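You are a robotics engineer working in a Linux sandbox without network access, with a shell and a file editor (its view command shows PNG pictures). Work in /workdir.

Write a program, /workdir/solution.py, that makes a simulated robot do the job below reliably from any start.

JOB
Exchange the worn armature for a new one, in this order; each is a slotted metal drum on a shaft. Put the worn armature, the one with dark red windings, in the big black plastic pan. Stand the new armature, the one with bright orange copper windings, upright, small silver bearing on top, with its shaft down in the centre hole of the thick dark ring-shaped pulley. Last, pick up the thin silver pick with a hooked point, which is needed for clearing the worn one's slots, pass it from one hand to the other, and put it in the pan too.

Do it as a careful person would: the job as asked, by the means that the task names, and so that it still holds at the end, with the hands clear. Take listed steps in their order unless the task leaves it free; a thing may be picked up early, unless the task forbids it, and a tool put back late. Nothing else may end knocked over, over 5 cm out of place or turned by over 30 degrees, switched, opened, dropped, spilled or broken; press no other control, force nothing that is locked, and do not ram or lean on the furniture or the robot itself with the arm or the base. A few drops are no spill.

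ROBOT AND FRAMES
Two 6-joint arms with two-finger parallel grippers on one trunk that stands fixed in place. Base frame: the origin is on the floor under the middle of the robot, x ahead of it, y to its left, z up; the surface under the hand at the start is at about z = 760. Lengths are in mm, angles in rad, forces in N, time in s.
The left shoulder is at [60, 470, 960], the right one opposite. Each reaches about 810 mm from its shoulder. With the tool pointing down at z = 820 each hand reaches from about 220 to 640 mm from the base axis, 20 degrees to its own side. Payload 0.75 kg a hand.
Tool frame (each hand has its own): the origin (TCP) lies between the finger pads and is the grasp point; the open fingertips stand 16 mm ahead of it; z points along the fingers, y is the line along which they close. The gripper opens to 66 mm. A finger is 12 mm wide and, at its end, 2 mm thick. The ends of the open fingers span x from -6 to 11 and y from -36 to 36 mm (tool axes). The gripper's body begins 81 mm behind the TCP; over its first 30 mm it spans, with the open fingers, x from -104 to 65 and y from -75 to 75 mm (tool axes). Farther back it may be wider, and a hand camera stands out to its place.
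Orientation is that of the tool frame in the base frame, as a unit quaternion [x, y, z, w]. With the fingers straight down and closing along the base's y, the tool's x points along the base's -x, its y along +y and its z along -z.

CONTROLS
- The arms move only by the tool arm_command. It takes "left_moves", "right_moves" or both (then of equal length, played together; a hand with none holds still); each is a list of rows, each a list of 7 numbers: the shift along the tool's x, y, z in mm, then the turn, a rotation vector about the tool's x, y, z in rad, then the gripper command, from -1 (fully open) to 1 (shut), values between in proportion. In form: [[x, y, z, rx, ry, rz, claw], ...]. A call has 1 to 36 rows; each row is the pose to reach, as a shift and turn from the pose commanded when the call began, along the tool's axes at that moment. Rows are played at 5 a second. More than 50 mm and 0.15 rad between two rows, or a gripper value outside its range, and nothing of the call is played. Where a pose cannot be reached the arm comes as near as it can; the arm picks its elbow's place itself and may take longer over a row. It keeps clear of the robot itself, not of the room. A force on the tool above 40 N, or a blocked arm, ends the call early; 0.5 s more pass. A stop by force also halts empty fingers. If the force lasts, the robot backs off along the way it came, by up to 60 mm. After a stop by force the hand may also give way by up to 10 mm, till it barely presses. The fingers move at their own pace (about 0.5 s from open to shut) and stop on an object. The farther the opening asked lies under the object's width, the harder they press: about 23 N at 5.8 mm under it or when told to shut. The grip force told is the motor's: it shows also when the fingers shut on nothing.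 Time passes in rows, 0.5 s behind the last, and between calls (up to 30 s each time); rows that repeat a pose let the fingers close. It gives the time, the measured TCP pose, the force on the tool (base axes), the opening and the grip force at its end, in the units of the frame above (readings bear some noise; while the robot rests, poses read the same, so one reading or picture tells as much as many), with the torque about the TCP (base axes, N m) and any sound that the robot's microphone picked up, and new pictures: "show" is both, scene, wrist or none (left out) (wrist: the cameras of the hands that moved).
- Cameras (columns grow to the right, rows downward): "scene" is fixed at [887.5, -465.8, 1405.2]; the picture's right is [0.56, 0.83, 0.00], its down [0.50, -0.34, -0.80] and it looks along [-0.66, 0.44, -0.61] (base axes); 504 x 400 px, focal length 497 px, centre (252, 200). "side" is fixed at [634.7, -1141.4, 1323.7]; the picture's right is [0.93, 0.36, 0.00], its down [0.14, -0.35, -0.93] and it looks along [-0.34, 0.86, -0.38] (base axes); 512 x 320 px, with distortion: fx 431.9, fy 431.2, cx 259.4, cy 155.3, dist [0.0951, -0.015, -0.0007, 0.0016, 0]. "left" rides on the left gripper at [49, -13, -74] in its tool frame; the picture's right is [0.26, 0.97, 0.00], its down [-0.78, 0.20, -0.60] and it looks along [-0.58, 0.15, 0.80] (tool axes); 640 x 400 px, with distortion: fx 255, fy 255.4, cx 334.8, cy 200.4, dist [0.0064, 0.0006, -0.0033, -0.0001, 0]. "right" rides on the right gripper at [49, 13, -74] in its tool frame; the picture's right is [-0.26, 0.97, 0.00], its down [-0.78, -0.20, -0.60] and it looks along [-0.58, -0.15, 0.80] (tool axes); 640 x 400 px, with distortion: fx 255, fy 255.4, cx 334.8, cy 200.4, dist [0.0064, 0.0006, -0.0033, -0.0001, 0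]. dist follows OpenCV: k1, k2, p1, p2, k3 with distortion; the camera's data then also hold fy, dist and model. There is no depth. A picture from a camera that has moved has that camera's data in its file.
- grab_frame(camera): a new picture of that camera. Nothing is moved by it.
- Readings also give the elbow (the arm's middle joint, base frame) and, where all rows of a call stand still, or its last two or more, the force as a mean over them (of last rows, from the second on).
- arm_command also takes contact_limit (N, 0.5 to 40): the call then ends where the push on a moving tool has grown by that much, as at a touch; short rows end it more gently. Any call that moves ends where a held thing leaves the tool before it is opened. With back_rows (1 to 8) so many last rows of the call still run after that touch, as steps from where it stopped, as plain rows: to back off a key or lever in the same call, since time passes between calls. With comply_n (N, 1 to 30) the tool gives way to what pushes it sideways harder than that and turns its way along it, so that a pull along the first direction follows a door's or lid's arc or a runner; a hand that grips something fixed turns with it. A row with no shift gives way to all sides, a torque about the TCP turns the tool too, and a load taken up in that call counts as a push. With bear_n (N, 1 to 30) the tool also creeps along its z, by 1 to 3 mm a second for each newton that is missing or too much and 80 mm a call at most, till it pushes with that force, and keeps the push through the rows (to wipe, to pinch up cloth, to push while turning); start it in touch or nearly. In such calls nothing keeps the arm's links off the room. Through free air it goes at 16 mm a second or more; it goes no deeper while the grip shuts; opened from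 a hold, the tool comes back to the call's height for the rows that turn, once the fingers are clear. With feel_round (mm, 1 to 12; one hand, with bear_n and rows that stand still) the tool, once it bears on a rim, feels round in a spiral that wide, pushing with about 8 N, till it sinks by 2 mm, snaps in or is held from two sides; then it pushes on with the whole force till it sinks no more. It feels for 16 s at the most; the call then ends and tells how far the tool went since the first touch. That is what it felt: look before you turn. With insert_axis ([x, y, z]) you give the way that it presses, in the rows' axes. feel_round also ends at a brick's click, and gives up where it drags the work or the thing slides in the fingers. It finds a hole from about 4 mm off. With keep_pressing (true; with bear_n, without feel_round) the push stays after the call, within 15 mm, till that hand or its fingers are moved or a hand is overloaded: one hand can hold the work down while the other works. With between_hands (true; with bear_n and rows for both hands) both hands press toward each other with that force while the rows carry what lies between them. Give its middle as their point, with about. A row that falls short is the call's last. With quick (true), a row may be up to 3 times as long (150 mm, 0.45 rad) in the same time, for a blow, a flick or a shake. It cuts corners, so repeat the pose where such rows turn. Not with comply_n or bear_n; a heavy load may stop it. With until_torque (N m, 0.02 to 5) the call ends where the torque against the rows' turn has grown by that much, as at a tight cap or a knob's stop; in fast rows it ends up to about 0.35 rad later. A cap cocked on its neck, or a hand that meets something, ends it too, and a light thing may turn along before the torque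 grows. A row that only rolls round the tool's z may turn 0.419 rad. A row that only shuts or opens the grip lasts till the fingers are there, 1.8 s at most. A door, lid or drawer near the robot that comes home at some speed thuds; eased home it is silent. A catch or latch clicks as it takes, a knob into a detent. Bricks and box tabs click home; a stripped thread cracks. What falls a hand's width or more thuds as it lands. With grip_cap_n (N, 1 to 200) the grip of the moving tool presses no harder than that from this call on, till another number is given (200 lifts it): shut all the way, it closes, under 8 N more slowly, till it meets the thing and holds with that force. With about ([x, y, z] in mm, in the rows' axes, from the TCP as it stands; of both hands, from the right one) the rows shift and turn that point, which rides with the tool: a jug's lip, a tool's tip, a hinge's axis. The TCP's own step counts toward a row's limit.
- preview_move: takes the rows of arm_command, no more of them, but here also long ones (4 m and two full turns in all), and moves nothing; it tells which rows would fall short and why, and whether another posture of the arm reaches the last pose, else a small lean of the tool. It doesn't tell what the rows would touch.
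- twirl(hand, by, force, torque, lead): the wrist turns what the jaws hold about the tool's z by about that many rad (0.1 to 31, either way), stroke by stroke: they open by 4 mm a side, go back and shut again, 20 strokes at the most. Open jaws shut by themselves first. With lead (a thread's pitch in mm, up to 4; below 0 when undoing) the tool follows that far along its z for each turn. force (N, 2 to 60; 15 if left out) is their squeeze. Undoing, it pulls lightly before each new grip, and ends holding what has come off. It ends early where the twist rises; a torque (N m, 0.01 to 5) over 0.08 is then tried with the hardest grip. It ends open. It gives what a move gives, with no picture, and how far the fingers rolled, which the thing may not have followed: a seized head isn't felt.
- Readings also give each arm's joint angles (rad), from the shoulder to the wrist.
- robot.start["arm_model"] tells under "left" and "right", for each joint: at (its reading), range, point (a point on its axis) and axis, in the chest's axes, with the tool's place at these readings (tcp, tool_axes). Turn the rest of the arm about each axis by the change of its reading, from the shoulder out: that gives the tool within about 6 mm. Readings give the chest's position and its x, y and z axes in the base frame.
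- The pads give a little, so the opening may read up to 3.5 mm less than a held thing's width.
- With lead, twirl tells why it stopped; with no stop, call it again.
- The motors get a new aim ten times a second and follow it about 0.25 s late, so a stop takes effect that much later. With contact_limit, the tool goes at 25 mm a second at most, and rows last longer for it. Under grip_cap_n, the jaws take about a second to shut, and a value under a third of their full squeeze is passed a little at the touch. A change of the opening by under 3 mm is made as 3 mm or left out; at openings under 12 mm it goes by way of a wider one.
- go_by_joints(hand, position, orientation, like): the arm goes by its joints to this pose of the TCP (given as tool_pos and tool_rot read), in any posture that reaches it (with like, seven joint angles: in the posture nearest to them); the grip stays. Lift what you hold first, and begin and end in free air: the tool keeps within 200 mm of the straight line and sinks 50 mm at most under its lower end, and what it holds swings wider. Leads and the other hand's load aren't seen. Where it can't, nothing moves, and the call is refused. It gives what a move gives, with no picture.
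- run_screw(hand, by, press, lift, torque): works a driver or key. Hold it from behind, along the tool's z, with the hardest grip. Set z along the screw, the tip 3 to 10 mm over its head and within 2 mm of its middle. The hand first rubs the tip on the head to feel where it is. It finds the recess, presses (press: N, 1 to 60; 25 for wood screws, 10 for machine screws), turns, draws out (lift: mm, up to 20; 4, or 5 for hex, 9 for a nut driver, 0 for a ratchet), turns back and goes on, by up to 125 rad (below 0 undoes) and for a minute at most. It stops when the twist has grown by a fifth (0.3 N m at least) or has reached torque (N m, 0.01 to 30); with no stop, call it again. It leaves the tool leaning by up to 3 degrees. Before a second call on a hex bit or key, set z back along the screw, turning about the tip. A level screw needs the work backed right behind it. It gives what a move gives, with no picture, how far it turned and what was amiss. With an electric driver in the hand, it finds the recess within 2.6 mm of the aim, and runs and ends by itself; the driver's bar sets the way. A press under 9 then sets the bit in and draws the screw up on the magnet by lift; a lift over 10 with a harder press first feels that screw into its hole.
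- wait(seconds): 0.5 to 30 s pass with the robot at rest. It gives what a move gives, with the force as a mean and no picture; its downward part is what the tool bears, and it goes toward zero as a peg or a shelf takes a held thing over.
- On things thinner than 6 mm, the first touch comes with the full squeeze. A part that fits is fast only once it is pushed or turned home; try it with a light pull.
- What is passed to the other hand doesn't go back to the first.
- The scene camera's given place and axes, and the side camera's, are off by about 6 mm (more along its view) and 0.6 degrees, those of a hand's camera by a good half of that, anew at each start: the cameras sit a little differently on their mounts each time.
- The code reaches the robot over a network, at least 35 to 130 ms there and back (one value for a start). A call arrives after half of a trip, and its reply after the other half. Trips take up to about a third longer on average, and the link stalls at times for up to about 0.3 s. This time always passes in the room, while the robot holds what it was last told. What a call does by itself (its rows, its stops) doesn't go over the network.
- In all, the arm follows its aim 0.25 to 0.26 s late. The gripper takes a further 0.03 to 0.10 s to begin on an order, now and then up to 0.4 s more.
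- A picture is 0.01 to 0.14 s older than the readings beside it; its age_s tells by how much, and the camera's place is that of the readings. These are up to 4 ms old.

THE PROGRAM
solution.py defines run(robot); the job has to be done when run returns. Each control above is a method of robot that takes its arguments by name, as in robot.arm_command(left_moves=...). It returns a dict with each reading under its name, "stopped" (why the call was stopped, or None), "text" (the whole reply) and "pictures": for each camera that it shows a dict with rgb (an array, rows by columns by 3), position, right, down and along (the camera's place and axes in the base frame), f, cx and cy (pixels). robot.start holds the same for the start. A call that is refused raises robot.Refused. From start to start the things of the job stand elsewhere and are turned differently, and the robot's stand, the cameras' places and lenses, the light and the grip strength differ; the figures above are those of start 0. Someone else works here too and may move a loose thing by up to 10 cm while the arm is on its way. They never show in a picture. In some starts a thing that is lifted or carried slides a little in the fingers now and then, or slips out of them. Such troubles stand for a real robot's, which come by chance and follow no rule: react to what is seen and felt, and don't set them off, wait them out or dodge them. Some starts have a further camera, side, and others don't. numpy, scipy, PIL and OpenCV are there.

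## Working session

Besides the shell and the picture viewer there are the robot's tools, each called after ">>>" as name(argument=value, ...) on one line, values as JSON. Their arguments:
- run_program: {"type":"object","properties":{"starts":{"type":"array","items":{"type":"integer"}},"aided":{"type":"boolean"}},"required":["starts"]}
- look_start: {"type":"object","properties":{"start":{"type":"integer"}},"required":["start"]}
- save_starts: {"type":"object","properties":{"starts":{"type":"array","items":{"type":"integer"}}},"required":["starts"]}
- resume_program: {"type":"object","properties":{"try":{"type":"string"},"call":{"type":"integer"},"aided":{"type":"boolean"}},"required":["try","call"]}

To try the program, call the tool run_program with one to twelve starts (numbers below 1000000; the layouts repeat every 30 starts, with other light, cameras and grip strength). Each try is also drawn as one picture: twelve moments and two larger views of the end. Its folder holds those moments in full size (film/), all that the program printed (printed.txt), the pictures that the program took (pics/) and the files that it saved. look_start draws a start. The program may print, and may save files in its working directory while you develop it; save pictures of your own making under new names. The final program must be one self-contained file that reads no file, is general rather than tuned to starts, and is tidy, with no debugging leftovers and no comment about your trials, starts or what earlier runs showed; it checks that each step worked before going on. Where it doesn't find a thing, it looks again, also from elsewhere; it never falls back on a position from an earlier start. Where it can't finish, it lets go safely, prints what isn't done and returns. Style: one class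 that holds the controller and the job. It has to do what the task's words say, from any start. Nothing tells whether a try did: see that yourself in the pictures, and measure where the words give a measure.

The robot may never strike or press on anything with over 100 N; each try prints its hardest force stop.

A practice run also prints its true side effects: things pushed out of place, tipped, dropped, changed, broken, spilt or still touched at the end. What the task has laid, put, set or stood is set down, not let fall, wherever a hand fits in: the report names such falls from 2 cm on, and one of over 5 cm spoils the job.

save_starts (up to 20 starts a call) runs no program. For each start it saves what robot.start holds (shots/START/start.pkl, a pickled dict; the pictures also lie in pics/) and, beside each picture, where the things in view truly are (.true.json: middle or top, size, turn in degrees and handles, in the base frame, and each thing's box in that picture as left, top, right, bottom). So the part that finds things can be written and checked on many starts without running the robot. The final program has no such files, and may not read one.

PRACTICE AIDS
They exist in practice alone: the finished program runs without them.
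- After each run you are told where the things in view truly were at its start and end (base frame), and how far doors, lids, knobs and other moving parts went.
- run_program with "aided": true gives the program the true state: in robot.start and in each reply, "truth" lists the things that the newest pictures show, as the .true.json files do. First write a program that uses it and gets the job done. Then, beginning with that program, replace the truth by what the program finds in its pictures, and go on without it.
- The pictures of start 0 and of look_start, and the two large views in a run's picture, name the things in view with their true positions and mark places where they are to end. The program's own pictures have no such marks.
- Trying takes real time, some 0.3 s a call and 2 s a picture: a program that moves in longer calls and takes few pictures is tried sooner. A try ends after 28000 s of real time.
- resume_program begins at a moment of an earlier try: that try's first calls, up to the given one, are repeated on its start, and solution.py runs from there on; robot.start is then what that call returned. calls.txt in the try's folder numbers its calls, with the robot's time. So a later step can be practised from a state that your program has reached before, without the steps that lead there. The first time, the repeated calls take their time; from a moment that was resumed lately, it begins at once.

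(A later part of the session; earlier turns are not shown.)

```bash
cd /workdir/dev; cat ctl.py
```

```text
from arm import *

LABELS = {'worn': 'worn armature', 'new': 'new armature', 'pulley': 'pulley', 'pan': 'pan', 'pick': 'pick'}
PAN_FLOOR = BENCH + 4.5
PULLEY_TOP = BENCH + 36
PLATE_FRONT, PLATE_TOP = 181.0, 838.0
LOOSE, FIRM = 12, 200
PINCH = np.array([3.0, 0.0, 14.0])
SOLIDS = {'worn': ((13, 0, 110), (38, 34, 80)), 'new': ((13, 0, 110), (38, 34, 73)), 'pulley': ((52, 0, 36),),
          'pick': ((62, -4, 4),)}
BODY = np.vstack([np.mgrid[-104:66:16.9, -75:76:15, -111:-80:30].reshape(3, -1).T,
                  np.mgrid[-60:61:30, -50:51:25, -231:-130:30].reshape(3, -1).T])
# The two places at which an armature can be pinched: a frame with z away from the drum, the width there, the length
# to the other end, the most that the fingers can slant across the axis, and the tilt at which it rests on that other end.
NECK = SimpleNamespace(frame=(np.eye(3), UP * 87), width=26, gap=44, length=87, slant=1.35, rest=LYING[0])
STUB = SimpleNamespace(frame=(rot(SIDEWAYS * np.pi), UP * 11), width=9, gap=30, length=99, slant=1.75, rest=np.pi - LYING[2])


def compose(a, b):
    return a[0] @ b[0], a[0] @ b[1] + a[1]


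def invert(a):
    return a[0].T, -a[0].T @ a[1]


def raised(pose, height):
    return pose[0], pose[1] + UP * height


def backed(pose, distance):
    return pose[0], pose[1] - pose[0][:, 2] * distance


def leaning(yaw, pitch=0.0, roll=0.0):
    """Tool orientation whose fingers lean from straight down by pitch towards yaw, and sideways by roll."""
    return rot(UP * yaw) @ rot([0, -pitch, 0]) @ rot([roll, 0, 0]) @ DOWN


def heading(v):
    return np.arctan2(v[1], v[0])


def tilt_of(R):
    return np.arccos(np.clip(R[2, 2], -1, 1))


def pitch_of(axis):
    """How far the fingers lean against an axis, given in the tool frame, that points back at the hand."""
    return np.arctan2(-axis[0], -axis[2])


def cheapest(options):
    """The cheapest (cost, choice) pair; the choice is None if none is possible."""
    cost, choice = min(options, key=lambda option: option[0], default=(np.inf, None))
    return cost, choice if cost < np.inf else None


def pivoted(pose, angle):
    """A pose in the tool frame, turned about the line that joins the fingertips."""
    R = rot(SIDEWAYS * angle)
    return compose((R, PINCH - R @ PINCH), pose)


def displaced(a, b):
    """Whether two poses of a thing differ by more than a second look could explain."""
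    return np.linalg.norm(a[1] - b[1]) > 18 or np.linalg.norm(rotvec(a[0].T @ b[0])) > 0.35


def pinch(end, spin, pitch, depth=0.0):
    """Tool pose, in an armature's frame, that pinches one of its ends."""
    R = leaning(spin, pitch)
    return compose(end.frame, (R, R @ (UP * depth - PINCH)))


def squared(pose):
    """A round thing's pose in the hand, spun about its own axis so that its y is the closing line."""
    z = pose[0][:, 2]
    x = unit(np.cross(SIDEWAYS, z))
    return np.c_[x, np.cross(z, x), z], pose[1]


def laid(R, p):
    """A lying armature's pose, spun about its own axis so that its y is level."""
    return rot(UP * heading(R[:, 2])) @ rot(SIDEWAYS * tilt_of(R)), p


def outline(name, pose):
    """Points on the surface of a thing."""
    points = np.linspace([-63, 0, 0], [26, 0, 0], 8) if name == 'pick' else points_of(MODELS[name])[::4]
    return points @ pose[0].T + pose[1]


class Exchange:
    """Controller and job."""

    def __init__(self, robot):
        self.robot, self.reply = robot, robot.start
        self.arms = self.left, self.right = self.new_arm('left', 0), self.new_arm('right', 6)
        self.slots = {'worn': 12, 'new': 14, 'pulley': 16}
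        self.state = np.zeros(18)
        self.doubt = np.diag(np.r_[JOINT_ERROR, JOINT_ERROR, np.full(6, 500.0)] ** 2)
        self.things, self.marks, self.passed = {}, {}, False

    def new_arm(self, name, slot):
        model = self.reply['arm_model'][name]
        points = np.array([*model['point'], model['tcp']])[1::2] @ self.reply['chest axes'] + self.reply['chest position']
        arm = SimpleNamespace(name=name, slot=slice(slot, slot + 6), shoulder=points[0], side=np.sign(points[0, 1]),
                              links=np.linalg.norm(np.diff(points, axis=0), axis=1), gap=66.0, mount=None, held=None)
        arm.aim = self.reading(arm)
        return arm

    # Readings

    def reading(self, arm):
        return (Rotation.from_quat(self.reply[arm.name + '_tool_rot']).as_matrix(),
                np.array(self.reply[arm.name + '_tool_pos'], float))

    def joints(self, arm):
        return inverse(arm, *self.reading(arm)) + self.state[arm.slot]

    def pose(self, arm):
        return forward(arm, self.joints(arm))[:2]

    def opening(self, arm):
        return self.reply[arm.name + '_finger_gap']

    def holding(self, arm):
        """Whether the fingers still have their thing; if not, it is expected on the bench below."""
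        if arm.held and self.opening(arm) < (1.5 if arm.held == 'pick' else 5):
            self.things[arm.held] = np.eye(3), np.r_[self.pose(arm)[1][:2], BENCH]
            arm.held = None
        return bool(arm.held)

    # Motion

    def play(self, arm, steps, **options):
        """Send (pose, opening) steps as rows; False if the robot ended them early."""
        for first in range(0, len(steps), 36):
            rows, chunk = [], steps[first:first + 36]
            for pose, gap in chunk:
                R, p = compose(invert(arm.aim), pose)
                rows.append([*map(float, p), *map(float, rotvec(R)), float(1 - gap / 33)])
            self.reply = self.robot.arm_command(**{arm.name + '_moves': rows}, **options)
            arm.aim, arm.gap = chunk[-1]
            if self.reply['stopped'] or 'out of reach' in self.reply['text']:
                for halted in self.arms if self.reply['stopped'] else [arm]:
                    halted.aim = self.reading(halted)
                return False
        return True

    def follow(self, arm, postures, gap):
        """Aim at a series of joint postures, in rows that are short enough for the robot."""
        aims = [arm.aim]
        for q in postures:
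            (R0, p0), (R, p) = aims[-1], forward(arm, q - self.state[arm.slot])[:2]
            turn = rotvec(R0.T @ R)
            parts = int(max(np.linalg.norm(p - p0) / 48, np.linalg.norm(turn) / 0.145)) + 1
            aims += [(R0 @ rot(turn * k / parts), p0 + (p - p0) * k / parts) for k in range(1, parts + 1)]
        return self.play(arm, [(aim, gap) for aim in aims[1:] + aims[-1:]])

    @staticmethod
    def path(arm, start, goal, shares):
        """Poses along a straight line, turned as the joints would turn them."""
        a, b = inverse(arm, *start), inverse(arm, *goal)
        return [(forward(arm, a + (b - a) * s)[0], start[1] + (goal[1] - start[1]) * s) for s in shares]

    def move(self, arm, *goals, speed=28.0, gap=None):
        """Go through poses, aiming ahead of each joint by what its friction holds back."""
        here, q, postures = self.pose(arm), self.joints(arm), []
        lag = inverse(arm, *arm.aim) + self.state[arm.slot] - q
        for goal in goals:
            turn = np.abs(inverse(arm, *goal) - q).max()
            count = int(1.5 * max(np.linalg.norm(goal[1] - here[1]), 220 * turn) / speed) + 1
            for pose in self.path(arm, here, goal, 0.5 - 0.5 * np.cos(np.pi * np.arange(1, count + 1) / count)):
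                change, (back, ahead) = inverse(arm, *pose, JOINT_LOW[2]) - q, friction(arm, q)
                lag = np.clip(lag, np.where(change > 3e-4, ahead, back - 0.015), np.where(change < -3e-4, back, ahead + 0.015))
                q = q + change
                postures.append(q + lag)
            here = goal
        return self.follow(arm, postures, arm.gap if gap is None else gap)

    def settle(self, arm, goal, speed=14.0):
        """Go to a pose and correct until the readings agree with it."""
        for _ in range(4):
            if not self.move(arm, goal, speed=speed) or np.linalg.norm(self.pose(arm)[1] - goal[1]) < 2:
                return

    def ease(self, arm):
        """Stop pressing, without moving."""
        q = self.joints(arm)
        self.follow(arm, [q + friction(arm, q).mean(axis=0)], arm.gap)

    def draw_in(self, arm):
        """Bend a stretched arm one joint at a time: together, their frictions read as a force that stops it."""
        q, shares = self.joints(arm), np.linspace(0, 1, 10)[:, None]
        if q[2] < 1:
            back, ahead = friction(arm, q)
            lifting = q + shares * [0, -0.21, 0, 0, 0, 0]
            bending = lifting[-1] + shares * [0, 0, 0.33, 0, 0, 0]
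            self.follow(arm, [*(lifting + back), *(bending + ahead)], arm.gap)

    def grip(self, arm, *gaps):
        return self.play(arm, [(arm.aim, gap) for gap in gaps])

    def squeeze(self, arm, force):
        self.play(arm, [(arm.aim, 0)] * 3, grip_cap_n=force)

    def touch_down(self, arm, goal, press, gap=None):
        """Lower onto a surface that should stop the hand at goal, until the arm gives way by about press."""
        self.settle(arm, raised(goal, 8))
        target = raised(goal, -press)
        for _ in range(4):
            if not self.move(arm, target, speed=5, gap=gap) or self.pose(arm)[1][2] - target[1][2] > 0.6 * press + 0.5:
                return
            target = raised(target, min(self.pose(arm)[1][2] - target[1][2], 0) - 0.8 * press)

    def travel(self, arm, goal, level=935.0, gap=None):
        """Go over the things on the bench: up, across and down."""
        for speed in (28, 16):
            here = self.pose(arm)
            rise, drop = level - here[1][2], level - goal[1][2]
            route = [raised(here, rise)] * int(rise > 8) + [raised(goal, drop)] * int(drop > 8)
            if self.move(arm, *route, goal, speed=speed, gap=gap) or (arm.held and not self.holding(arm)):
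                return

    def carry(self, arm, goal):
        """Take the held thing to a pose on the lowest level that clears what is in between; False if that fails."""
        for speed in (18, 12, 12):
            ends = self.pose(arm), goal
            lowest = [outline(arm.held, compose(pose, arm.grasp))[:, 2].min() - BENCH for pose in ends]
            for level in (40, 62, 85, 115, 145):
                start, end = (raised(pose, max(level - low, 0)) for pose, low in zip(ends, lowest))
                route = self.path(arm, start, end, np.linspace(0.1, 1, 10))
                if min(self.clearance(outline(arm.held, compose(pose, arm.grasp))) for pose in route) > 20:
                    break
            self.move(arm, start, end, goal, speed=speed)
            if not self.holding(arm) or np.linalg.norm(self.pose(arm)[1] - goal[1]) < 25:
                return bool(arm.held)
            self.draw_in(arm)
            if not self.holding(arm):
                break
        return False

    def let_go(self, arm, gap):
        """Open the fingers gently and draw them straight back."""
        if arm.held:
            self.things[arm.held], arm.held = compose(self.pose(arm), arm.grasp), None
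        self.ease(arm)
        self.grip(arm, min(self.opening(arm) + 3, gap), gap, gap)
        self.move(arm, backed(self.pose(arm), 60), speed=16)

    def park(self, arm):
        R, p = self.pose(arm)
        if arm.side * p[1] < 410 or p[2] < 940:
            self.travel(arm, (leaning(0), np.array([320, 450 * arm.side, 1000.0])))

    # Planning

    @staticmethod
    def strain(arm, pose):
        """A cost for the posture that reaches a pose; infinite if there is none."""
        q = inverse(arm, *pose)
        if (q < JOINT_LOW).any() or (q > JOINT_HIGH).any():
            return np.inf
        margin = np.minimum(q - JOINT_LOW, JOINT_HIGH - q)
        stretch = max(1.05 - q[2], 0)
        return 0.05 * (q[3] ** 2 + 0.5 * q[5] ** 2) + 3 * np.square(np.maximum(0.35 - margin, 0)).sum() + 60 * stretch ** 3

    def clearance(self, points, ignore=()):
        """The least distance from points to the things on the bench."""
        least = np.maximum(points[:, 0] - PLATE_FRONT, points[:, 2] - PLATE_TOP).min()
        for name, (R, p) in self.things.items():
            if name in ignore:
                continue
            x, y, z = ((points - p) @ R).T
            if name == 'pan':
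                outside = np.c_[np.abs(x) - 75, np.abs(y) - 45]
                wall = np.linalg.norm(np.maximum(outside, 0), axis=1) - 20 - np.clip(z, 0, 58) / 5
                least = min(least, np.maximum(np.abs(wall) - 4, z - 58).min())
            for radius, low, high in SOLIDS.get(name, ()):
                least = min(least, np.max([np.hypot(x, y) - radius, low - z, z - high], axis=0).min())
        return least

    def hand_cost(self, arm, pose, gap, ignore=()):
        """A cost for putting a hand at a pose, by its posture, the room around it and the tools behind the pulley."""
        cost = self.strain(arm, pose)
        if cost == np.inf:
            return cost
        R, p = pose
        body = BODY @ R.T + p
        jaws = np.vstack([np.linspace(part[:4], 1.6 * part[4:] - 0.6 * part[:4], 9).reshape(-1, 3) for part, _ in fingers(gap)])
        behind = np.maximum(self.things['pulley'][1][0] + 85 - body[:, 0], body[:, 2] - BENCH - 120).min()
        room = min(self.clearance(body), self.clearance(jaws @ R.T + p, ignore) + 4, body[:, 2].min() - BENCH - 5)
        return cost + (np.inf if room < 3 else (max(22 - min(room, behind), 0) / 15) ** 2)

    def middle(self, name):
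        R, p = self.things[name]
        return p + R[:, 2] * {'pick': 0, 'pulley': 30}.get(name, 55)

    def in_pan(self, points, margin=0.0):
        R, p = self.things['pan']
        return bool((np.abs((points - p) @ R) < [105 + margin, 75 + margin, 64]).all())

    def bench_places(self):
        """Places on the bare part of the bench."""
        places = level_grid([280, -360], [self.things['pulley'][1][0] - 20, 360], 40, BENCH).reshape(-1, 3)
        return [place for place in places if 'pan' not in self.things or not self.in_pan(place, 40)]

    # Seeing

    def calibrate_camera(self, arm):
        """Measure where the hand camera sits, from the fingers against the bare bench."""
        best = -1.0
        for x, y, yaw, pitch in ((310, 560, 0.5, 0), (300, 640, 0.9, 0), (280, 480, 1.2, -0.2), (380, 560, 0.5, 0.7)):
            self.travel(arm, (leaning(arm.side * yaw, pitch), np.array([x, arm.side * y, 960.0])), gap=66)
            cam, (R, p) = self.picture(arm.name), self.reading(arm)
            cam.R, cam.p = cam.R @ R, (cam.p - p) @ R
            found = mount_error(cam, self.opening(arm))
            if found.support > best:
                best, arm.mount = found.support, compose(invert((found.R, found.p)), (cam.R.T, cam.p))
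            if best > 0.88:
                return

    def picture(self, source):
        return camera(self.robot.grab_frame(camera=source)['pictures'][source])

    def own_view(self, arm):
        """A picture from a hand's camera, placed in its tool frame, with its fingers masked."""
        cam = self.picture(arm.name)
        cam.R, cam.p = arm.mount[0].T, arm.mount[1]
        blank(cam, fingers(self.opening(arm), (FINGER, FINGER_ROOT)), np.eye(3), np.zeros(3))
        return cam

    def view(self, arm):
        """A picture from a hand's camera, placed by the calibrated arm, with its fingers and load masked."""
        cam = self.own_view(arm)
        if arm.held in ARMATURES:
            blank(cam, MODELS[arm.held], *arm.grasp, 8)
        return self.placed(arm, cam)

    def placed(self, arm, cam):
        R, cam.p = compose(self.pose(arm), arm.mount)
        cam.R = R.T
        return cam

    def learn(self, arm, name, found):
        """Kalman step on the joint errors and the place of a thing that stands upright on the bench."""
        k, middle = self.slots[name], points_of(MODELS[name]).mean(axis=0)
        centre, (_, p, axes, points) = found.R @ middle + found.p, forward(arm, self.joints(arm))
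        H = np.zeros((5, len(self.state)))
        H[:3, arm.slot], H[3:, arm.slot], H[:2, k:k + 2] = np.cross(axes, centre - points).T, axes.T[:2], -np.eye(2)
        miss = np.r_[centre - [*self.state[k:k + 2], BENCH + middle[2]], np.cross(UP, found.R[:, 2])[:2]]
        sight = centre - compose(self.pose(arm), arm.mount)[1]
        noise = np.linalg.inv(found.info + np.diag([1e-3] * 3 + [10] * 3))[:5, :5] + np.diag([0.8] * 3 + [0.012] * 2) ** 2
        noise[:3, :3] += np.outer(sight, sight) * (0.012 ** 2) + np.eye(3) * (sight @ sight) * 0.003 ** 2
        self.doubt[arm.slot, arm.slot] += np.diag(JOINT_ERROR / 25) ** 2
        for shifted in (1.0, 100.0):
            self.doubt[k:k + 2, k:k + 2] += np.eye(2) * shifted ** 2
            spread = self.doubt @ H.T
            weight = np.linalg.inv(H @ spread + noise)
            if miss @ weight @ miss < 22:
                self.state -= spread @ weight @ miss
                self.doubt -= spread @ weight @ spread.T
                return True
        return False

    def on_support(self, name, place):
        """Whether an armature at this place may be standing on the pulley or in the pan."""
        over_pulley = 'pulley' in self.things and np.linalg.norm((place - self.things['pulley'][1])[:2]) < 60
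        return name in ARMATURES and (over_pulley or ('pan' in self.things and self.in_pan(place)))

    def spot(self, arm, name, cam=None):
        """Find a resting thing in a hand camera's picture and note where it is."""
        cam = cam or self.view(arm)
        if name == 'pick':
            return self.spot_pick(cam, 0.5)
        spread, found = (20, 20, 12, 0.1, 0.1, 0.15), None
        close = name in ARMATURES and name in self.things and np.linalg.norm(self.middle(name) - cam.p) < 215
        if name in self.things:
            found = refine(cam, name, [self.things[name]], 36, spread)
        if close:
            still = fit(cam, MODELS[name], *self.things[name], spread)
            still.worth = still.support + 0.2
            found = best_of(found, still)
        for floor in (BENCH, PULLEY_TOP) if name in ARMATURES else (BENCH,):
            if not close and (found is None or found.worth < 0.8):
                found = best_of(found, find(cam, name, spread, floor))
        if found is None or found.worth < 0.62:
            return False
        if name in ARMATURES and not close:
            found = right_way_round(cam, name, found, spread)
        upright = tilt_of(found.R) < 0.35
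        if name in self.slots and upright and not self.on_support(name, found.p) and self.learn(arm, name, found):
            self.placed(arm, cam)
            self.things[name] = np.eye(3), np.r_[self.state[self.slots[name]:][:2], BENCH]
        elif name == 'pan':
            self.things[name] = rot(UP * heading(found.R[:, 0])), np.r_[found.p[:2], BENCH]
        elif upright or name == 'pulley':
            middle = points_of(MODELS[name]).mean(axis=0)
            self.things[name] = np.eye(3), found.p + found.R @ middle - middle
        else:
            self.things[name] = laid(found.R, found.p)
        return True

    def spot_pick(self, cam, needed):
        """Find the pick on the bare part of the bench and note where it is."""
        for name in MODELS.keys() & self.things.keys():
            blank(cam, MODELS[name], *self.things[name])
        searches = [(needed, lambda: find_pick(cam, (215, -520), (self.things['pulley'][1][0] + 35, 520)))]
        if 'pick' in self.things:
            last = self.things['pick']
            searches.insert(0, (needed, lambda: find_pick(cam, last[1][:2] - 40, last[1][:2] + 40)))
            if np.linalg.norm(last[1] - cam.p) < 200:
                searches = [(0.33, lambda: follow_pick(cam, last))]
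        for least, search in searches:
            score, pose = search()
            if score > least:
                self.things['pick'] = pose
                return True
        return False

    def overview(self, *names):
        """Rough places of things from the fixed cameras."""
        for name in names:
            self.things.pop(name, None)
        for source in ('scene', 'side'):
            missing = [name for name in names if name not in self.things]
            if missing and source in self.robot.start['pictures']:
                cam = self.picture(source)
                for name in missing:
                    if name == 'pick':
                        self.spot_pick(cam, 0.42)
                    elif (found := find(cam, name, FIXED_SPREAD)) and found.worth > 0.68:
                        self.things[name] = found.R, found.p
                        if source == 'scene':
                            self.marks[name] = found.R, found.p

    def shifted(self, name):
        """Whether the scene camera shows a thing away from where it showed it last."""
        cam, mark = self.picture('scene'), self.marks.get(name)
        if mark and (still := fit(cam, MODELS[name], *mark, (1, 1, 0.5, 0.002, 0.002, 0.01), (2, 1.5))).support > 0.5:
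            return False
        found = find(cam, name, FIXED_SPREAD)
        if not found or found.worth < 0.68:
            return False
        self.marks[name] = found.R, found.p
        moved = np.linalg.norm(found.p - (mark or self.things[name])[1]) > (8 if mark else 25)
        if moved:
            self.things[name] = self.marks[name]
        return moved

    def look_at(self, arm, place, distance, yaw=0.0):
        """Bring a place into the clear part of a hand camera's picture; with a load, that is off to one side."""
        loaded, turns, options = arm.held in ARMATURES, np.arange(-0.9, 1, 0.3), []
        if loaded:
            aims = [(turn ** 2, rot(UP * turn) @ self.pose(arm)[0], side) for turn in turns for side in (-0.72, 0.72)]
        else:
            aims = [(pitch ** 2 + turn ** 2, leaning(0.6 * heading(place - arm.shoulder) + yaw + turn, pitch), 0)
                    for turn in turns for pitch in np.arange(-0.3, 0.95, 0.1)]
        for cost, R, side in aims:
            pose = R, place - R @ (arm.mount[1] + arm.mount[0] @ unit([side, -0.45, 1]) * distance)
            pose = raised(pose, max((950 if loaded else 925) - pose[1][2], 0))
            options.append((cost + self.strain(arm, pose), pose))
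        _, pose = cheapest(options)
        if pose and loaded:
            self.carry(arm, pose)
        elif pose:
            self.travel(arm, pose, gap=None if arm.held else 60)
        return self.view(arm)

    def look_again(self, arm, name, yaw=0.0):
        """The picture in which a thing was found near where it was, or None."""
        if name in self.things:
            cam = self.look_at(arm, self.middle(name), {'pan': 350, 'pick': 235}.get(name, 250), yaw)
            if self.spot(arm, name, cam):
                return cam
        return None

    def locate(self, arm, name):
        """Look at a thing where it was, else where the fixed cameras see it, else all along the bench."""
        self.park(self.left if arm is self.right else self.right)
        if cam := self.look_again(arm, name):
            return cam
        last = self.things.get(name)
        self.overview(name)
        if last:
            self.things.setdefault(name, last)
        if cam := self.look_again(arm, name, 0.6) or self.look_again(arm, name, -0.6):
            return cam
        self.things.pop(name, None)
        for x, y in ((330, 150), (330, -50), (360, -220), (450, 0), (450, 200), (360, 380), (340, 560)):
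            cam = self.look_at(arm, np.array([x, y * arm.side, BENCH + 20]), 340)
            if self.spot(arm, name, cam):
                return self.look_again(arm, name) or cam
        raise RuntimeError(f'the {LABELS[name]} was not found')

    def survey(self, arm, name):
        """Look at the pulley and an armature from two sides, which also calibrates the arm."""
        self.park(self.left if arm is self.right else self.right)
        for yaw in (-0.6, 0.6):
            seen = [thing for thing in ('pulley', name) if thing in self.things]
            if seen:
                cam = self.look_at(arm, np.mean([self.middle(thing) for thing in seen], axis=0), 300, yaw)
                for thing in ('pulley', name):
                    self.spot(arm, thing, cam)
        self.locate(arm, 'pulley')
```

```bash
cd /workdir/dev; cat job.py
```

```text
    def approach(self, arm, name, hold, stages, gap):
        """Close in on a hold, looking again at each stage; False if the thing is no longer where it was."""
        for distance in stages:
            before, goal = self.things[name], backed(compose(self.things[name], hold), distance)
            if distance == stages[0]:
                self.travel(arm, goal, gap=gap)
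            else:
                self.settle(arm, goal)
            hidden = distance == 0
            if not (self.spot(arm, name) or hidden) or displaced(before, self.things[name]):
                self.move(arm, backed(self.pose(arm), 30))
                return False
        return True

    # Armatures

    def plan_hold(self, arm, name):
        """Cost and choice of an end of the armature to pinch, with the tool's pose in the armature's frame."""
        thing, holds, options = self.things[name], [], []
        if tilt_of(thing[0]) < 0.35:
            for pitch in np.arange(-0.1, 0.85, 0.1):
                later = min(self.plan_seat(arm, invert(pinch(NECK, 0, pitch)), (0,))[0], 5) if name == 'new' else 0
                holds += [(later + (pitch - 0.15) ** 2, NECK, pinch(NECK, heading(thing[1] - arm.shoulder) + turn, pitch))
                          for turn in np.arange(-1.5, 1.6, 0.25)]
        else:
            for end, extra in ((NECK, 0), (STUB, 3 if name == 'new' else 0.3)):
                for spin, turn, pitch in product((0, np.pi), np.arange(-0.6, 0.61, 0.2), np.linspace(-end.slant, end.slant, 37)):
                    hold = pinch(end, spin + turn, pitch, 3.5 * abs(np.sin(pitch)))
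                    lean = tilt_of(-thing[0] @ hold[0])
                    if lean < 1:
                        holds.append((extra + 3 * max(abs(pitch) + 0.3 - end.slant, 0) + 3 * turn ** 2 + 2 * lean ** 2, end, hold))
        for cost, end, hold in holds:
            pose = compose(thing, hold)
            cost += self.strain(arm, self.hoisted(name, end, pose[0], 60))
            if cost < np.inf:
                cost += self.hand_cost(arm, pose, end.gap, [name]) + self.hand_cost(arm, backed(pose, 75), end.gap)
                options.append((cost, (end, hold)))
        return cheapest(options)

    def hoisted(self, name, end, R, height):
        """Tool pose at which an armature hangs by this end at some height over where it rests."""
        floor = outline(name, self.things[name])[:, 2].min()
        return R, np.r_[self.middle(name)[:2], floor + end.length + height] - R @ PINCH

    def measure_held(self, arm):
        """Update how the armature hangs in the hand; False if it has left the fingers or cannot be made out."""
        cam, model, spread = self.own_view(arm), MODELS[arm.held], (3, 1.5, 3, 0.03, 0.1, 0.03)
        fits = [fit(cam, model, *arm.grasp, spread)]
        if fits[0].support < 0.46:
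            for angle, (across, down) in product(np.arange(-1.7, 1.71, 0.1), ((0, 0), (-4, 0), (4, 0), (0, 6), (0, 12), (0, 19))):
                R = rot(SIDEWAYS * (angle + np.pi))
                guess = compose((R, PINCH + R @ [across, 0, -down]), invert(arm.end.frame))
                fits.append(fit(cam, model, *guess, spread, (5, 3, 2, 2, 1.5)))
        best = max(fits, key=evidence)
        if evidence(best) > 18:
            R, p = compose((best.R, best.p), arm.end.frame)
            arm.grasp = compose(squared((swing(UP, R[:, 2] * [1, 0.5, 1]), p)), invert(arm.end.frame))
        else:
            self.reply = self.robot.wait(seconds=0.5)
        return self.holding(arm) and evidence(best) > 18

    def take_armature(self, arm, name):
        """Pick up an armature so that it hangs from the fingers; a lying one swings upright in a light grip."""
        _, plan = self.plan_hold(arm, name)
        if plan is None:
            raise RuntimeError(f'the {LABELS[name]} lies where no hand can take it')
        end, hold = plan
        if not self.approach(arm, name, hold, (80, 35, 0), end.gap):
            return False
        self.settle(arm, compose(self.things[name], hold))
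        self.grip(arm, end.width + 10, end.width + 4, end.width, 0, 0)
        if abs(self.opening(arm) - end.width) > 6:
            self.let_go(arm, max(end.gap, self.opening(arm) + 14))
            return False
        lying, lifted = tilt_of(self.things[name][0]) > 0.35, self.hoisted(name, end, self.pose(arm)[0], 25)
        arm.held, arm.end, arm.grasp = name, end, compose(invert(self.pose(arm)), self.things.pop(name))
        if lying:
            self.squeeze(arm, LOOSE)
        self.move(arm, lifted, speed=10)
        if lying:
            self.squeeze(arm, FIRM)
        return self.holding(arm) and self.measure_held(arm)

    def fetch(self, name, usual):
        """Take an armature with the hand that suits it best; that hand, or None if it did not work."""
        arm = min(self.arms, key=lambda arm: self.plan_hold(arm, name)[0] + 2.5 * (arm is not usual))
        if arm is not usual:
            self.survey(arm, name)
            self.locate(arm, name)
        return arm if self.take_armature(arm, name) else None

    def bring_over(self, arm, name, plan, height):
        """Carry the held thing over its planned place, following the pan or pulley if that has been moved."""
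        for _ in range(3):
            _, poses = plan()
            if not poses or not self.carry(arm, raised(poses[0], height)):
                return None
            if not self.shifted(name):
                break
            self.locate(arm, name)
            if not self.holding(arm):
                return None
        if arm.held in ARMATURES and not self.measure_held(arm):
            return None
        _, poses = plan()
        return poses if poses and self.carry(arm, raised(poses[0], height)) else None

    def plan_laying(self, arm, places, tilt, later=lambda pose: 0):
        """Cost and tool poses that set the hanging armature down and tip it over; last, the armature's own pose."""
        tilts, options, here = np.linspace(0.28, tilt, 5), [], self.pose(arm)
        points = outline(arm.held, invert(arm.end.frame))
        heights = np.array([-(points @ rot(SIDEWAYS * t)[2]).min() for t in tilts])
        runs = cumulative_trapezoid(heights, tilts, initial=0)
        runs += (arm.end.length - 55) * np.sin(tilt) - runs[-1]
        hang = squared(compose(arm.grasp, arm.end.frame))
        for place, yaw, side in product(places, np.arange(24) * np.pi / 12, (1, -1)):
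            frame = rot(UP * yaw)
            ends = [(frame @ rot(SIDEWAYS * side * tilts[k]), place + frame[:, 0] * side * runs[k] + UP * heights[k]) for k in (0, -1)]
            R = ends[0][0] @ hang[0].T
            if -R[:, 2] @ ends[1][0][:, 2] < np.cos(arm.end.slant):
                continue
            poses = [(R, place + frame[:, 0] * side * run + UP * height - R @ hang[1]) for run, height in zip(runs, heights)]
            cost = self.strain(arm, raised(poses[0], 80)) + 0.3 * tilt_of(-R) ** 2
            cost += np.linalg.norm(rotvec(here[0].T @ R)) / 5 + np.linalg.norm((poses[0][1] - here[1])[:2]) / 250
            options.append((cost, poses, [compose(end, invert(arm.end.frame)) for end in ends]))
        best = np.inf, None
        for cost, poses, (first, last) in sorted(options, key=lambda option: option[0]):
            if cost >= best[0]:
                break
            room = min(self.clearance(outline(arm.held, pose)) for pose in (first, last))
            cost += (max(16 - room, 0) / 5) ** 2 + self.hand_cost(arm, poses[0], 26) + self.hand_cost(arm, poses[-1], 44)
            if room > 0 and cost < best[0]:
                best = cheapest([best, (cost + later(laid(*last)), [*poses, laid(*last)])])
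        return best

    def lay_armature(self, arm, plan):
        *poses, resting_pose = plan
        self.touch_down(arm, poses[0], 7)
        if self.holding(arm):
            self.move(arm, *poses[1:-1], raised(poses[-1], -3), speed=10)
            arm.grasp = compose(invert(poses[-1]), resting_pose)
            self.let_go(arm, arm.end.gap)

    def put_aside(self, arm):
        """Lay what a hand holds on the bench, so that it is easy to take again."""
        def retake(pose):
            taker = self.right if arm.held == 'worn' else arm
            holds = [compose(pose, pinch(NECK, spin, pitch)) for spin, pitch in ((0, 1.15), (np.pi, -1.15))]
            return min(self.hand_cost(taker, hold, 44) + self.strain(taker, raised(hold, 90)) for hold in holds)

        if arm.held == 'pick':
            _, plan = self.plan_pick_place(arm, [place for place in self.bench_places() if place[1] > -50])
        else:
            _, plan = self.plan_laying(arm, self.bench_places(), np.pi / 2 if arm.end is STUB else NECK.rest, retake)
        if plan and self.carry(arm, raised(plan[0], 30)):
            (self.lay_pick if arm.held == 'pick' else self.lay_armature)(arm, plan)
        elif self.holding(arm):
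            drop = outline(arm.held, compose(self.pose(arm), arm.grasp))[:, 2].min() - BENCH
            self.touch_down(arm, raised(self.pose(arm), -drop), 5)
            self.let_go(arm, 44)

    def worn_binned(self):
        self.locate(self.right, 'pan')
        self.locate(self.right, 'worn')
        return self.in_pan(self.middle('worn'))

    def bin_worn(self):
        def plan():
            R, p = self.things['pan']
            return self.plan_laying(arm, [np.r_[p[:2] + R[:2, 0] * x, PAN_FLOOR] for x in (-45, -30, 30, 45)], arm.end.rest)

        arm = self.right
        if self.fetch('worn', arm) is arm and (poses := self.bring_over(arm, 'pan', plan, 82)):
            self.lay_armature(arm, poses)

    def plan_seat(self, arm, grasp, slants=(0, -0.1, 0.1, -0.2, 0.2)):
        """Cost and tool pose that put the new armature's shaft in the pulley's hole."""
        place, options = self.things['pulley'][1] + UP * 20, []
        for slant, turn in product(slants, np.arange(-1.2, 1.3, 0.15)):
            R = rot(UP * (heading(place - arm.shoulder) + turn)) @ rot(SIDEWAYS * slant)
            tool = compose((R, place - R[:, 2] * 17), invert(squared(grasp)))
            options.append((self.hand_cost(arm, tool, 44) + self.strain(arm, raised(tool, 60)) + 30 * slant ** 2, [tool]))
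        return cheapest(options)

    def rehang(self, arm):
        """Tip the hand until the armature, swinging in the pinch, sits at an angle that suits the pulley."""
        least, wanted = cheapest([(self.plan_seat(arm, invert(pinch(NECK, 0, pitch)), (0,))[0] + (pitch - 0.15) ** 2, pitch)
                                  for pitch in np.arange(-0.1, 0.85, 0.1)])
        for beyond in (0.4, 0.6):
            if wanted is None or self.plan_seat(arm, arm.grasp)[0] < least + 1.5:
                break
            pitch = wanted + beyond * np.sign(wanted - pitch_of(arm.grasp[0][:, 2]))
            R, p = self.pose(arm)
            turned_to = [leaning(heading(p - arm.shoulder) + turn, pitch) for turn in np.arange(-1.2, 1.3, 0.3)]
            poses = [(Q, p + (R - Q) @ PINCH) for Q in turned_to]
            _, pose = cheapest([(self.hand_cost(arm, pose, 26) + np.linalg.norm(rotvec(R.T @ pose[0])) / 2, pose) for pose in poses])
            if pose is None:
                break
            self.move(arm, pose, speed=18)
            self.squeeze(arm, LOOSE)
            self.squeeze(arm, FIRM)
            if not (self.holding(arm) and self.measure_held(arm)):
                return False
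        return True

    def lower_into_pulley(self, arm, R):
        """Lower the shaft into the hole; False, with the armature lifted again, if it meets something on the way."""
        def goal():
            return R, self.things['pulley'][1] + UP * 20 - R @ (arm.grasp[1] + 17 * arm.grasp[0][:, 2])

        self.settle(arm, raised(goal(), 48))
        if not (self.holding(arm) and self.measure_held(arm)):
            return False
        self.settle(arm, raised(goal(), 44))
        self.move(arm, raised(goal(), 17), speed=6)
        if self.pose(arm)[1][2] > goal()[1][2] + 26:
            self.move(arm, raised(goal(), 58), speed=12)
            return False
        self.touch_down(arm, goal(), 8)
        return self.holding(arm)

    def new_seated(self):
        cam = self.locate(self.left, 'new')
        R, p = self.things['new']
        if tilt_of(R) > 0.2 or p[2] > BENCH + 20:
            return False
        blank(cam, MODELS['new'], R, p, 0)
        around = (render(cam, MODELS['pulley'], R, p) > 0) & (cam.free > 0)
        return around.any() and np.maximum(cam.looks['black'], cam.looks['plate'])[around].mean() > 0.55

    def seat_new(self):
        arm = self.fetch('new', self.left)
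        if not (arm and arm.end is NECK and self.rehang(arm)):
            return
        for _ in range(3):
            poses = self.bring_over(arm, 'pulley', lambda: self.plan_seat(arm, arm.grasp), 58)
            if poses and self.lower_into_pulley(arm, poses[0][0]):
                self.let_go(arm, 44)
            if not (poses and self.holding(arm)):
                return
            self.locate(arm, 'pulley')
            if not self.holding(arm):
                return

    # The pick

    def plan_pinch(self, arm):
        """Cost and tool pose, in the pick's frame, that take one end of its handle and leave the other free."""
        tips, options = np.vstack([part[:4] for part, _ in fingers(9)]) - [3, 0, 16], []
        for (yaw, along), pitch, roll in product(((0, 14), (np.pi, -14)), np.arange(-0.6, 0.65, 0.1), np.arange(-0.42, 0.43, 0.07)):
            R = leaning(yaw, pitch, roll)
            hold = R, [along, 0, 0] + R @ [-3, 0, (-3.5 - (tips @ R[2]).min()) / R[2, 2] - 16]
            pose = compose(self.things['pick'], hold)
            cost = self.hand_cost(arm, pose, 22, ['pick']) + self.hand_cost(arm, backed(pose, 70), 22)
            options.append((cost + 2 * pitch ** 2 + 8 * roll ** 2, hold))
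        return cheapest(options)

    def take_pick(self, arm):
        _, hold = self.plan_pinch(arm)
        if hold is None:
            raise RuntimeError('the pick lies where the hand cannot take it')
        if not self.approach(arm, 'pick', hold, (80, 25), 26):
            return False
        self.touch_down(arm, compose(self.things['pick'], hold), 3, 17)
        self.ease(arm)
        self.grip(arm, 9, 0, 0)
        if not 3 < self.opening(arm) < 10:
            self.let_go(arm, 26)
            return False
        arm.held, arm.grasp = 'pick', invert(hold)
        del self.things['pick']
        self.move(arm, backed(self.pose(arm), 50), speed=14)
        return self.holding(arm)

    def offered(self, giver):
        """Frame, in the giver's tool frame, of the free part of the pick's handle."""
        R, p = giver.grasp
        along = R[:, 0] * np.sign(R[0, 0])
        across = np.cross(along, SIDEWAYS)
        return np.c_[along, np.cross(across, along), across], p + along * max(14, 21 - (p - PINCH) @ along)

    def plan_meeting(self, giver, taker):
        """Cost and choice of the giver's pose, with the pick level, and the taker's pose in the offered frame."""
        options = []
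        for x, y, z, lean in product((305, 270), (-60, 0, 60), (900, 930, 960, 990), (1.0, 1.15, 1.3)):
            place, Q = (leaning(0, 0, -lean), np.array([x, y, z], float)), leaning(0, 0, 1.85 - lean)
            give, take = compose(place, invert(self.offered(giver))), (Q, place[1] - Q @ [3, 0, 7])
            cost = self.hand_cost(giver, give, 8) + self.hand_cost(taker, take, 30) + self.strain(taker, backed(take, 70))
            options.append((cost + (z - 900) / 200 + (305 - x) / 70 + (lean - 1.15) ** 2, (give, compose(invert(place), take))))
        return cheapest(options)

    def measure_offered(self, giver, taker):
        """Update how the pick sits in the giver's fingers from the taker's picture."""
        cam, (R, p) = self.view(taker), self.pose(giver)
        cam.R, cam.p = cam.R @ R, (cam.p - p) @ R
        blank(cam, fingers(self.opening(giver)), np.eye(3), np.zeros(3), 4)
        fits = []
        for angle, along, deep in product(np.arange(-0.4, 0.41, 0.1), range(-16, 17, 4), (-3, 0, 3)):
            Q, q = pivoted(giver.grasp, angle)
            fits.append(fit(cam, PICK, Q, q + Q[:, 0] * along + UP * deep, (4, 1.5, 3, 0.02, 0.08, 0.03), (4, 2, 1.5)))
        best = max(fits, key=lambda found: evidence(found, 0.3))
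        if best.support > 0.42 and len(best.found) > 40:
            giver.grasp = best.R, best.p

    def pass_pick(self, giver, taker):
        def take():
            return compose(compose(self.pose(giver), self.offered(giver)), hold)

        _, plan = self.plan_meeting(giver, taker)
        if plan is None:
            return False
        give, hold = plan
        self.travel(giver, give, 930)
        if self.holding(giver):
            self.travel(taker, backed(take(), 70), 1000, gap=30)
        if self.holding(giver):
            self.settle(taker, backed(take(), 30))
            self.measure_offered(giver, taker)
            self.settle(taker, backed(take(), 22))
            self.settle(taker, take())
            self.grip(taker, 18, 9, 0, 0)
            self.passed = 1.5 < self.opening(taker) < 10
            if self.passed:
                taker.held, taker.grasp = 'pick', compose(invert(take()), compose(self.pose(giver), giver.grasp))
                giver.held = None
            self.let_go(*((giver, 26) if self.passed else (taker, 30)))
        self.park(giver if self.passed else taker)
        return self.passed

    def plan_pick_place(self, arm, places):
        """Cost and tool pose that lay the pick level, with its middle on one of these places."""
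        along = arm.grasp[0][:, 0] * np.sign(arm.grasp[0][0, 0])
        rod, here, options = outline('pick', arm.grasp), self.pose(arm), []
        for place, yaw in product(places, np.arange(-6, 7) * np.pi / 12):
            R = leaning(yaw, np.clip(np.arctan2(along[2], along[0]), -0.5, 0.5))
            lowest = (np.vstack([rod + UP * 3.5, FINGER[:2]]) @ R[2]).min()
            pose = R, np.r_[(place - R @ rod.mean(axis=0))[:2], place[2] - lowest]
            room = self.clearance(rod @ R.T + pose[1])
            if room > 4:
                cost = (max(25 - room, 0) / 12) ** 2 + np.linalg.norm((pose[1] - here[1])[:2]) / 400
                options.append((cost + self.hand_cost(arm, pose, 20), [pose]))
        return cheapest(options)

    def lay_pick(self, arm, plan):
        self.touch_down(arm, plan[0], 3)
        if self.holding(arm):
            self.let_go(arm, 18)

    def pick_binned(self):
        if not self.passed or self.holding(self.right):
            return False
        R, p = self.things['pan']
        for place, yaw in ((self.middle('pick'), 0), (p, 0.7), (p, -0.7)):
            if self.in_pan(place, 60):
                cam = self.look_at(self.right, place, 260, yaw)
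                blank(cam, MODELS['worn'], *self.things['worn'])
                score, pose = find_pick(cam, p[:2] - 100, p[:2] + 100, PAN_FLOOR + 3.5, 'black')
                if score > 0.4 and self.in_pan(pose[1]):
                    return True
        return False

    def bin_pick(self):
        def plan():
            R, p = self.things['pan']
            grid = level_grid([-75, -45], [75, 45], 15, PAN_FLOOR - BENCH).reshape(-1, 3)
            return self.plan_pick_place(self.right, grid @ R.T + p)

        arm = self.right if self.passed else self.left
        if not self.holding(arm):
            self.locate(arm, 'pick')
            if arm is self.left and self.plan_pinch(arm)[1] is None:
                self.locate(self.right, 'pick')
                self.take_pick(self.right)
                return
            if not self.take_pick(arm):
                return
        if not self.passed:
            for _ in range(2):
                if self.pass_pick(self.left, self.right) or not self.holding(self.left):
                    break
        if self.holding(self.right) and (poses := self.bring_over(self.right, 'pan', plan, 85)):
            self.lay_pick(self.right, poses)

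    # The job

    def achieve(self, done, attempt):
        """Try a step until a fresh look shows it done; a hand that is left holding something lays it down."""
        for _ in range(8):
            if done():
                return
            attempt()
            self.empty_hands()
        if not done():
            raise RuntimeError('it did not work in eight attempts')

    def empty_hands(self):
        for arm in self.arms:
            if self.holding(arm):
                self.put_aside(arm)

    def run(self):
        left_to_do = ['putting the worn armature in the pan', 'standing the new armature in the pulley',
                      'passing the pick from hand to hand and putting it in the pan']
        try:
            self.overview('worn', 'new', 'pulley', 'pan')
            for arm in self.arms:
                self.calibrate_camera(arm)
            self.survey(self.right, 'worn')
            self.overview('pick')
            self.achieve(self.worn_binned, self.bin_worn)
            del left_to_do[0]
            self.survey(self.left, 'new')
            self.achieve(self.new_seated, self.seat_new)
            del left_to_do[0]
            self.achieve(self.pick_binned, self.bin_pick)
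            left_to_do = ['making sure that both armatures are still in their places']
            self.achieve(self.worn_binned, self.bin_worn)
            self.achieve(self.new_seated, self.seat_new)
            print('Done.')
        except (RuntimeError, self.robot.Refused) as trouble:
            print(f'Stopped: {trouble}. Not done: {"; ".join(left_to_do)}.')
        try:
            self.empty_hands()
            for arm in self.arms:
                self.park(arm)
        except self.robot.Refused as trouble:
            print(f'The hands could not be cleared: {trouble}')
```

```bash
cd /workdir/dev; cat probe.py x_topple.py dig.py sh.py; ls /workdir /workdir/*/ | head -80
```

```text
import pickle as _pk
_fit_log=[]; _last=[None]
class Probe(Exchange):
    def __init__(s, robot):
        s.out=open('trace.txt','w'); s.truth={}; s.n=0; s.k=0
        s.note(robot.start)
        class R:
            start=robot.start; Refused=robot.Refused
            def __getattr__(_,name):
                def call(**kw):
                    s.n+=1; r=getattr(robot,name)(**kw); s.note(r); s.raw=r; return r
                return call
        super().__init__(R())
    def note(s,r):
        for t in r.get('truth') or []: s.truth[t['name']]=t
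    def log(s,*a):
        with np.printoptions(precision=1,suppress=True,linewidth=200):
            print('[%d t%.0f]'%(s.n,s.reply['t']),*[('%.2f'%x if isinstance(x,float) else x) for x in a],file=s.out,flush=True)
    def tr(s,name):
        t=s.truth.get({'worn':'armature','new':'new armature','pulley':'pulley','pan':'drain pan','pick':'hook pick'}[name])
        return 'true %s tilt %s yaw %s'%(np.int32(t['centre']),t['tilt'],t['yaw']) if t else ''
    def move(s,arm,*g,**k):
        q0=s.joints(arm); ok=super().move(arm,*g,**k); R,p=s.pose(arm)
        lag=(inverse(arm,*arm.aim)-inverse(arm,*s.reading(arm)))*1e3
        _,_,ax,pt=forward(arm,s.joints(arm))
        with open('lags.txt','a') as f: print(arm.name,arm.held,int(ok),*inverse(arm,*s.reading(arm)),*lag,*s.reply[arm.name+'_ft_force'],*s.reply[arm.name+'_ft_torque'],file=f)
        s.log(' move',arm.name[0],np.int32(g[-1][1]),'err',p-g[-1][1],'%.1f'%np.degrees(np.linalg.norm(rotvec(R@g[-1][0].T))),'F',np.int32(s.reply[arm.name+'_ft_force']),'gap',s.opening(arm),'bend',float(s.joints(arm)[2]),'' if ok else 'STOP '+str(s.reply['stopped'] or s.reply['text'].split('\n')[-1][:200]))
        return ok
    def grip(s,arm,*g,**k):
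        ok=super().grip(arm,*g,**k); s.log(' grip',arm.name[0],np.int32(g),'F',np.int32(s.reply[arm.name+'_ft_force']),'gap',s.opening(arm),s.reply[arm.name+'_grasp_force'],'STOP '+s.reply['stopped'] if s.reply['stopped'] else ''); return ok
    def squeeze(s,arm,f):
        super().squeeze(arm,f); s.log(' squeeze',f,'gap',s.opening(arm),s.reply[arm.name+'_grasp_force'])
    def own_view(s,arm):
        c=super().own_view(arm); s.cam=c; pic=dict(s.raw['pictures'][arm.name]); pic['rgb']=cv2.imencode('.png',pic['rgb'])[1]; W=compose(s.pose(arm),arm.mount)
        _pk.dump(dict(pic=pic,R=W[0].T,p=W[1],free=np.packbits(c.free),things=s.things,truth=s.truth,tool=s.pose(arm),mount=arm.mount,held=arm.held,grasp=getattr(arm,'grasp',None),gap=s.opening(arm),
            other=[(s.pose(a),s.opening(a),getattr(a,'grasp',None)) for a in (s.left,s.right) if a is not arm][0]),open('cam%03d.pkl'%s.n,'wb'))
        return c
    def shot(s,cam,name,pose,text=''):
        im=cam.rgb.copy()
        if pose is not None:
            if name=='pick':
                for a,b in (([25.5,0,0],[-25.5,0,0]),([-25.5,-5,0],[-25.5,5,0]),([-50,0,0],[-56,0,0])): cv2.line(im,*[tuple(np.int32(project(cam,pose[0]@x+pose[1])+.5)) for x in (a,b)],(0,255,255))
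            else: im[cv2.Canny(render(cam,MODELS[name] if isinstance(name,str) else name,*pose)*25,5,5)>0]=(0,255,255)
        cv2.putText(im,'%d %s'%(s.n,text),(3,im.shape[0]-8),0,0.8,(255,255,0),2)
        s.k+=1; cv2.imwrite('shot%03d.jpg'%s.k,im[...,::-1])
    def spot(s,arm,name,cam=None):
        _fit_log.clear(); cam=cam or s.view(arm); ok=super().spot(arm,name,cam); t=s.things.get(name)
        s.log('spot#%d'%(s.k+1),arm.name[0],name,ok,t and s.middle(name),t and 'tilt %d az %d'%(np.degrees(tilt_of(t[0])),np.degrees(heading(t[0][:,0] if tilt_of(t[0])<0.3 else t[0][:,2]))),' '.join(_fit_log),s.tr(name),'off',np.degrees(s.state[arm.slot]))
        s.shot(cam,name,t,'%s %s'%(name,ok)); return ok
    def measure_held(s,arm):
        _fit_log.clear(); _sup.clear(); nm=arm.held; ok=super().measure_held(arm); _fit_log.append('s%.2f>%.2f'%(_sup[0],max(_sup))); R,p=compose(arm.grasp,arm.end.frame); ax=R[:,2]; W=compose(s.pose(arm),arm.grasp)
        s.log('HELD#%d'%(s.k+1),ok,'neck',p,'pitch %.0f roll %.1f'%(np.degrees(np.arctan2(-ax[0],-ax[2])),np.degrees(np.arcsin(ax[1]))),'c',W[1]+55*W[0][:,2],'tilt %.0f'%np.degrees(tilt_of(W[0])),' '.join(_fit_log),s.tr(nm))
        s.shot(s.cam,nm,arm.grasp,'held %s'%ok); return ok
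    def measure_offered(s,g,t):
        _sup.clear(); b=g.grasp; super().measure_offered(g,t); s.log('OFFER#%d'%(s.k+1),g.grasp[1]-b[1],np.degrees(rotvec(g.grasp[0]@b[0].T)),'s%.2f'%max(_sup),g.grasp is not b); s.shot(s.cam,PICK,g.grasp,'offer')
    def shifted(s,name):
        _sup.clear(); _fit_log.clear(); r=super().shifted(name); s.log('NOTE shifted' if r else 'unshifted',name,'s%.2f'%_sup[0] if _sup else '',*_fit_log,s.tr(name)); return r
    def pick_binned(s):
        _fit_log.clear(); r=super().pick_binned()
        if s.passed: s.log('pick_binned#%d'%(s.k+1),r,*_fit_log,s.tr('pick')); s.shot(s.cam,'pick',_last[0],'binned %s'%r)
        return r
def _wrap(name):
    f=getattr(Exchange,name)
    def g(s,*a,**k):
        s.log('>>',name,*[x.name if hasattr(x,'name') else x for x in a if isinstance(x,str) or hasattr(x,'name')]); r=f(s,*a,**k)
        if isinstance(r,(bool,np.bool_)): s.log('<<',name,('yes' if r else 'no') if name in ('worn_binned','new_seated') else r)
        return r
    setattr(Probe,name,g)
for _n in [n for n in vars(Exchange) if n.split('_')[0] in ('bin','seat','take','pass','lay','carry','touch','let','overview','survey','locate','put','rehang','draw','lower','worn','new','bring')and n!='new_arm']: _wrap(_n)
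_refine,_find_pick=refine,find_pick
def refine(*a,**k):
    f=_refine(*a,**k); _fit_log.append('(s%.2f w%.2f)'%(f.support,f.worth) if f else '(-)'); return f
def find_pick(*a,**k):
    f=_find_pick(*a,**k); _last[0]=f[1]; _fit_log.append('(%.2f)'%f[0]); return f
_sup=[]; _fit=fit
def fit(*a,**k):
    f=_fit(*a,**k); _sup.append(f.support); return f
_follow=follow_pick
def follow_pick(*a,**k):
    f=_follow(*a,**k); _fit_log.append('(f%.2f)'%f[0]); return f
def run(robot):
    p=Probe(robot)
    try: globals().get('experiment',Probe.run)(p)
    except Exception as e:
        import traceback; p.log(traceback.format_exc()); print('CRASH',repr(e))
def topple(s,arm,name,angle):
    s.locate(arm,name)
    R,p=s.things[name]; d=np.array([np.cos(angle),np.sin(angle),0]); top=p+UP*99
    s.log('TOPPLE',name,np.degrees(angle))
    _,tool=cheapest([(a*a+s.strain(arm,(leaning(heading(p-arm.shoulder),a),top)),leaning(heading(p-arm.shoulder),a)) for a in np.arange(0,0.8,0.1)])
    s.travel(arm,(tool,top-d*38-tool@PINCH),gap=0); s.settle(arm,(tool,top-d*34-tool@PINCH))
    s.move(arm,(tool,top+d*12-tool@PINCH),speed=45)
    s.move(arm,raised(s.pose(arm),90)); s.robot.wait(seconds=2)
def experiment(s):
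    rng=np.random.default_rng(int(abs(s.reply['left_tool_pos'][0])*10))
    s.overview('worn','new','pulley','pan')
    for arm in s.arms: s.calibrate_camera(arm)
    s.survey(s.right,'worn'); s.overview('pick')
    try:
        topple(s,s.right,'worn',rng.uniform(0,6.28))
        s.achieve(s.worn_binned,s.bin_worn); print('worn ok')
    except RuntimeError as e: print('worn',e); s.empty_hands()
    s.survey(s.left,'new')
    try:
        topple(s,s.left,'new',rng.uniform(0,6.28))
        s.achieve(s.new_seated,s.seat_new); print('new ok')
    except RuntimeError as e: print('new',e); s.empty_hands()
    for arm in s.arms: s.park(arm)
import sys,glob,re
import numpy as np
for run in sorted(glob.glob('/workdir/runs/'+sys.argv[1]+'*'),key=lambda r:(r.split('/')[-1][:3],int(r.split('start')[1]))):
    try: L=open(run+'/trace.txt').read().split('\n')
    except FileNotFoundError: continue
    print('==',run.split('/')[-1]); ctx=''; last={}
    for l in L:
        if '>>' in l: ctx=l.split('>>')[1].strip()
        show='STOP' in l or 'False' in l or 'Error' in l or 'Unfinished' in l or 'NOTE' in l
        m=re.search(r'spot#\d+ (\w) (\w+) True \[(.*?)\].*true \[(.*?)\] tilt (\d+)',l)
        if m:
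            e,t=np.array(m[3].split(),float),np.array(m[4].split(),float)
            if m[2] in last and np.linalg.norm(last[m[2]]-t)>12 and 'locate' not in ctx: show=True; l+=' MOVED'
            last[m[2]]=t
            if m[2]!='pick' and np.linalg.norm((e-t)[:2])>12 and int(l[1:].split()[0])>12: show=True
        m=re.search(r'HELD#\d+ True neck \[(.*?)\].* s(\S+)>(\S+)',l)
        if m and float(m[2])<0.46: show=True
        if show: print('  ',ctx[:18].ljust(18),re.sub(r'\s+',' ',l.split(' off [')[0])[:190])
import sys
from common import *
run=sorted(glob.glob('/workdir/runs/'+sys.argv[1]+'*'))[-1]
fs=sorted(glob.glob(run+'/**/shot*.jpg',recursive=True))
sel=[]
for a in sys.argv[2:]:
    if '-' in a[1:]: lo,hi=a.split('-'); sel+=fs[int(lo)-1:int(hi)]
    else: sel.append(fs[int(a)-1 if int(a)>0 else int(a)])
ims=[rd(f) for f in sel or fs]
n=2 if len(ims)<=4 else 3 if len(ims)<=9 else 4
if n>2: ims=[cv2.resize(i,None,fx=2.4/n,fy=2.4/n,interpolation=cv2.INTER_AREA) for i in ims]
save('a',grid(ims,n)); print(run,len(fs))
/workdir:
__pycache__
dev
pics
runs
shots
solution.py
start0
view

/workdir/__pycache__/:
solution.cpython-313.pyc

/workdir/dev/:
arm.py
base.py
build.sh
col.py
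common.py
ctl.py
dbg.py
det.py
dig.py
dig2.py
e4.py
exp1.py
exp2.py
exp3.py
fing.py
fing2.py
fing3.py
fing4.py
fr.py
job.py
kin.py
old1
probe.py
sh.py
t1.py
t10.py
t11.py
t12.py
t13.py
t14.py
t15.py
t16.py
t17.py
t18.py
t19.py
t2.py
t20.py
t21.py
t22.py
t23.py
t24.py
t25.py
t3.py
t4.py
t5.py
t6.py
t7.py
t8.py
t9.py
v0.py
views.pkl
vis.py
x_draw.py
x_prev.py
x_topple.py

/workdir/pics/:

/workdir/runs/:
003_start0
004_start4
005_start1
005_start14
005_start3
005_start4
```

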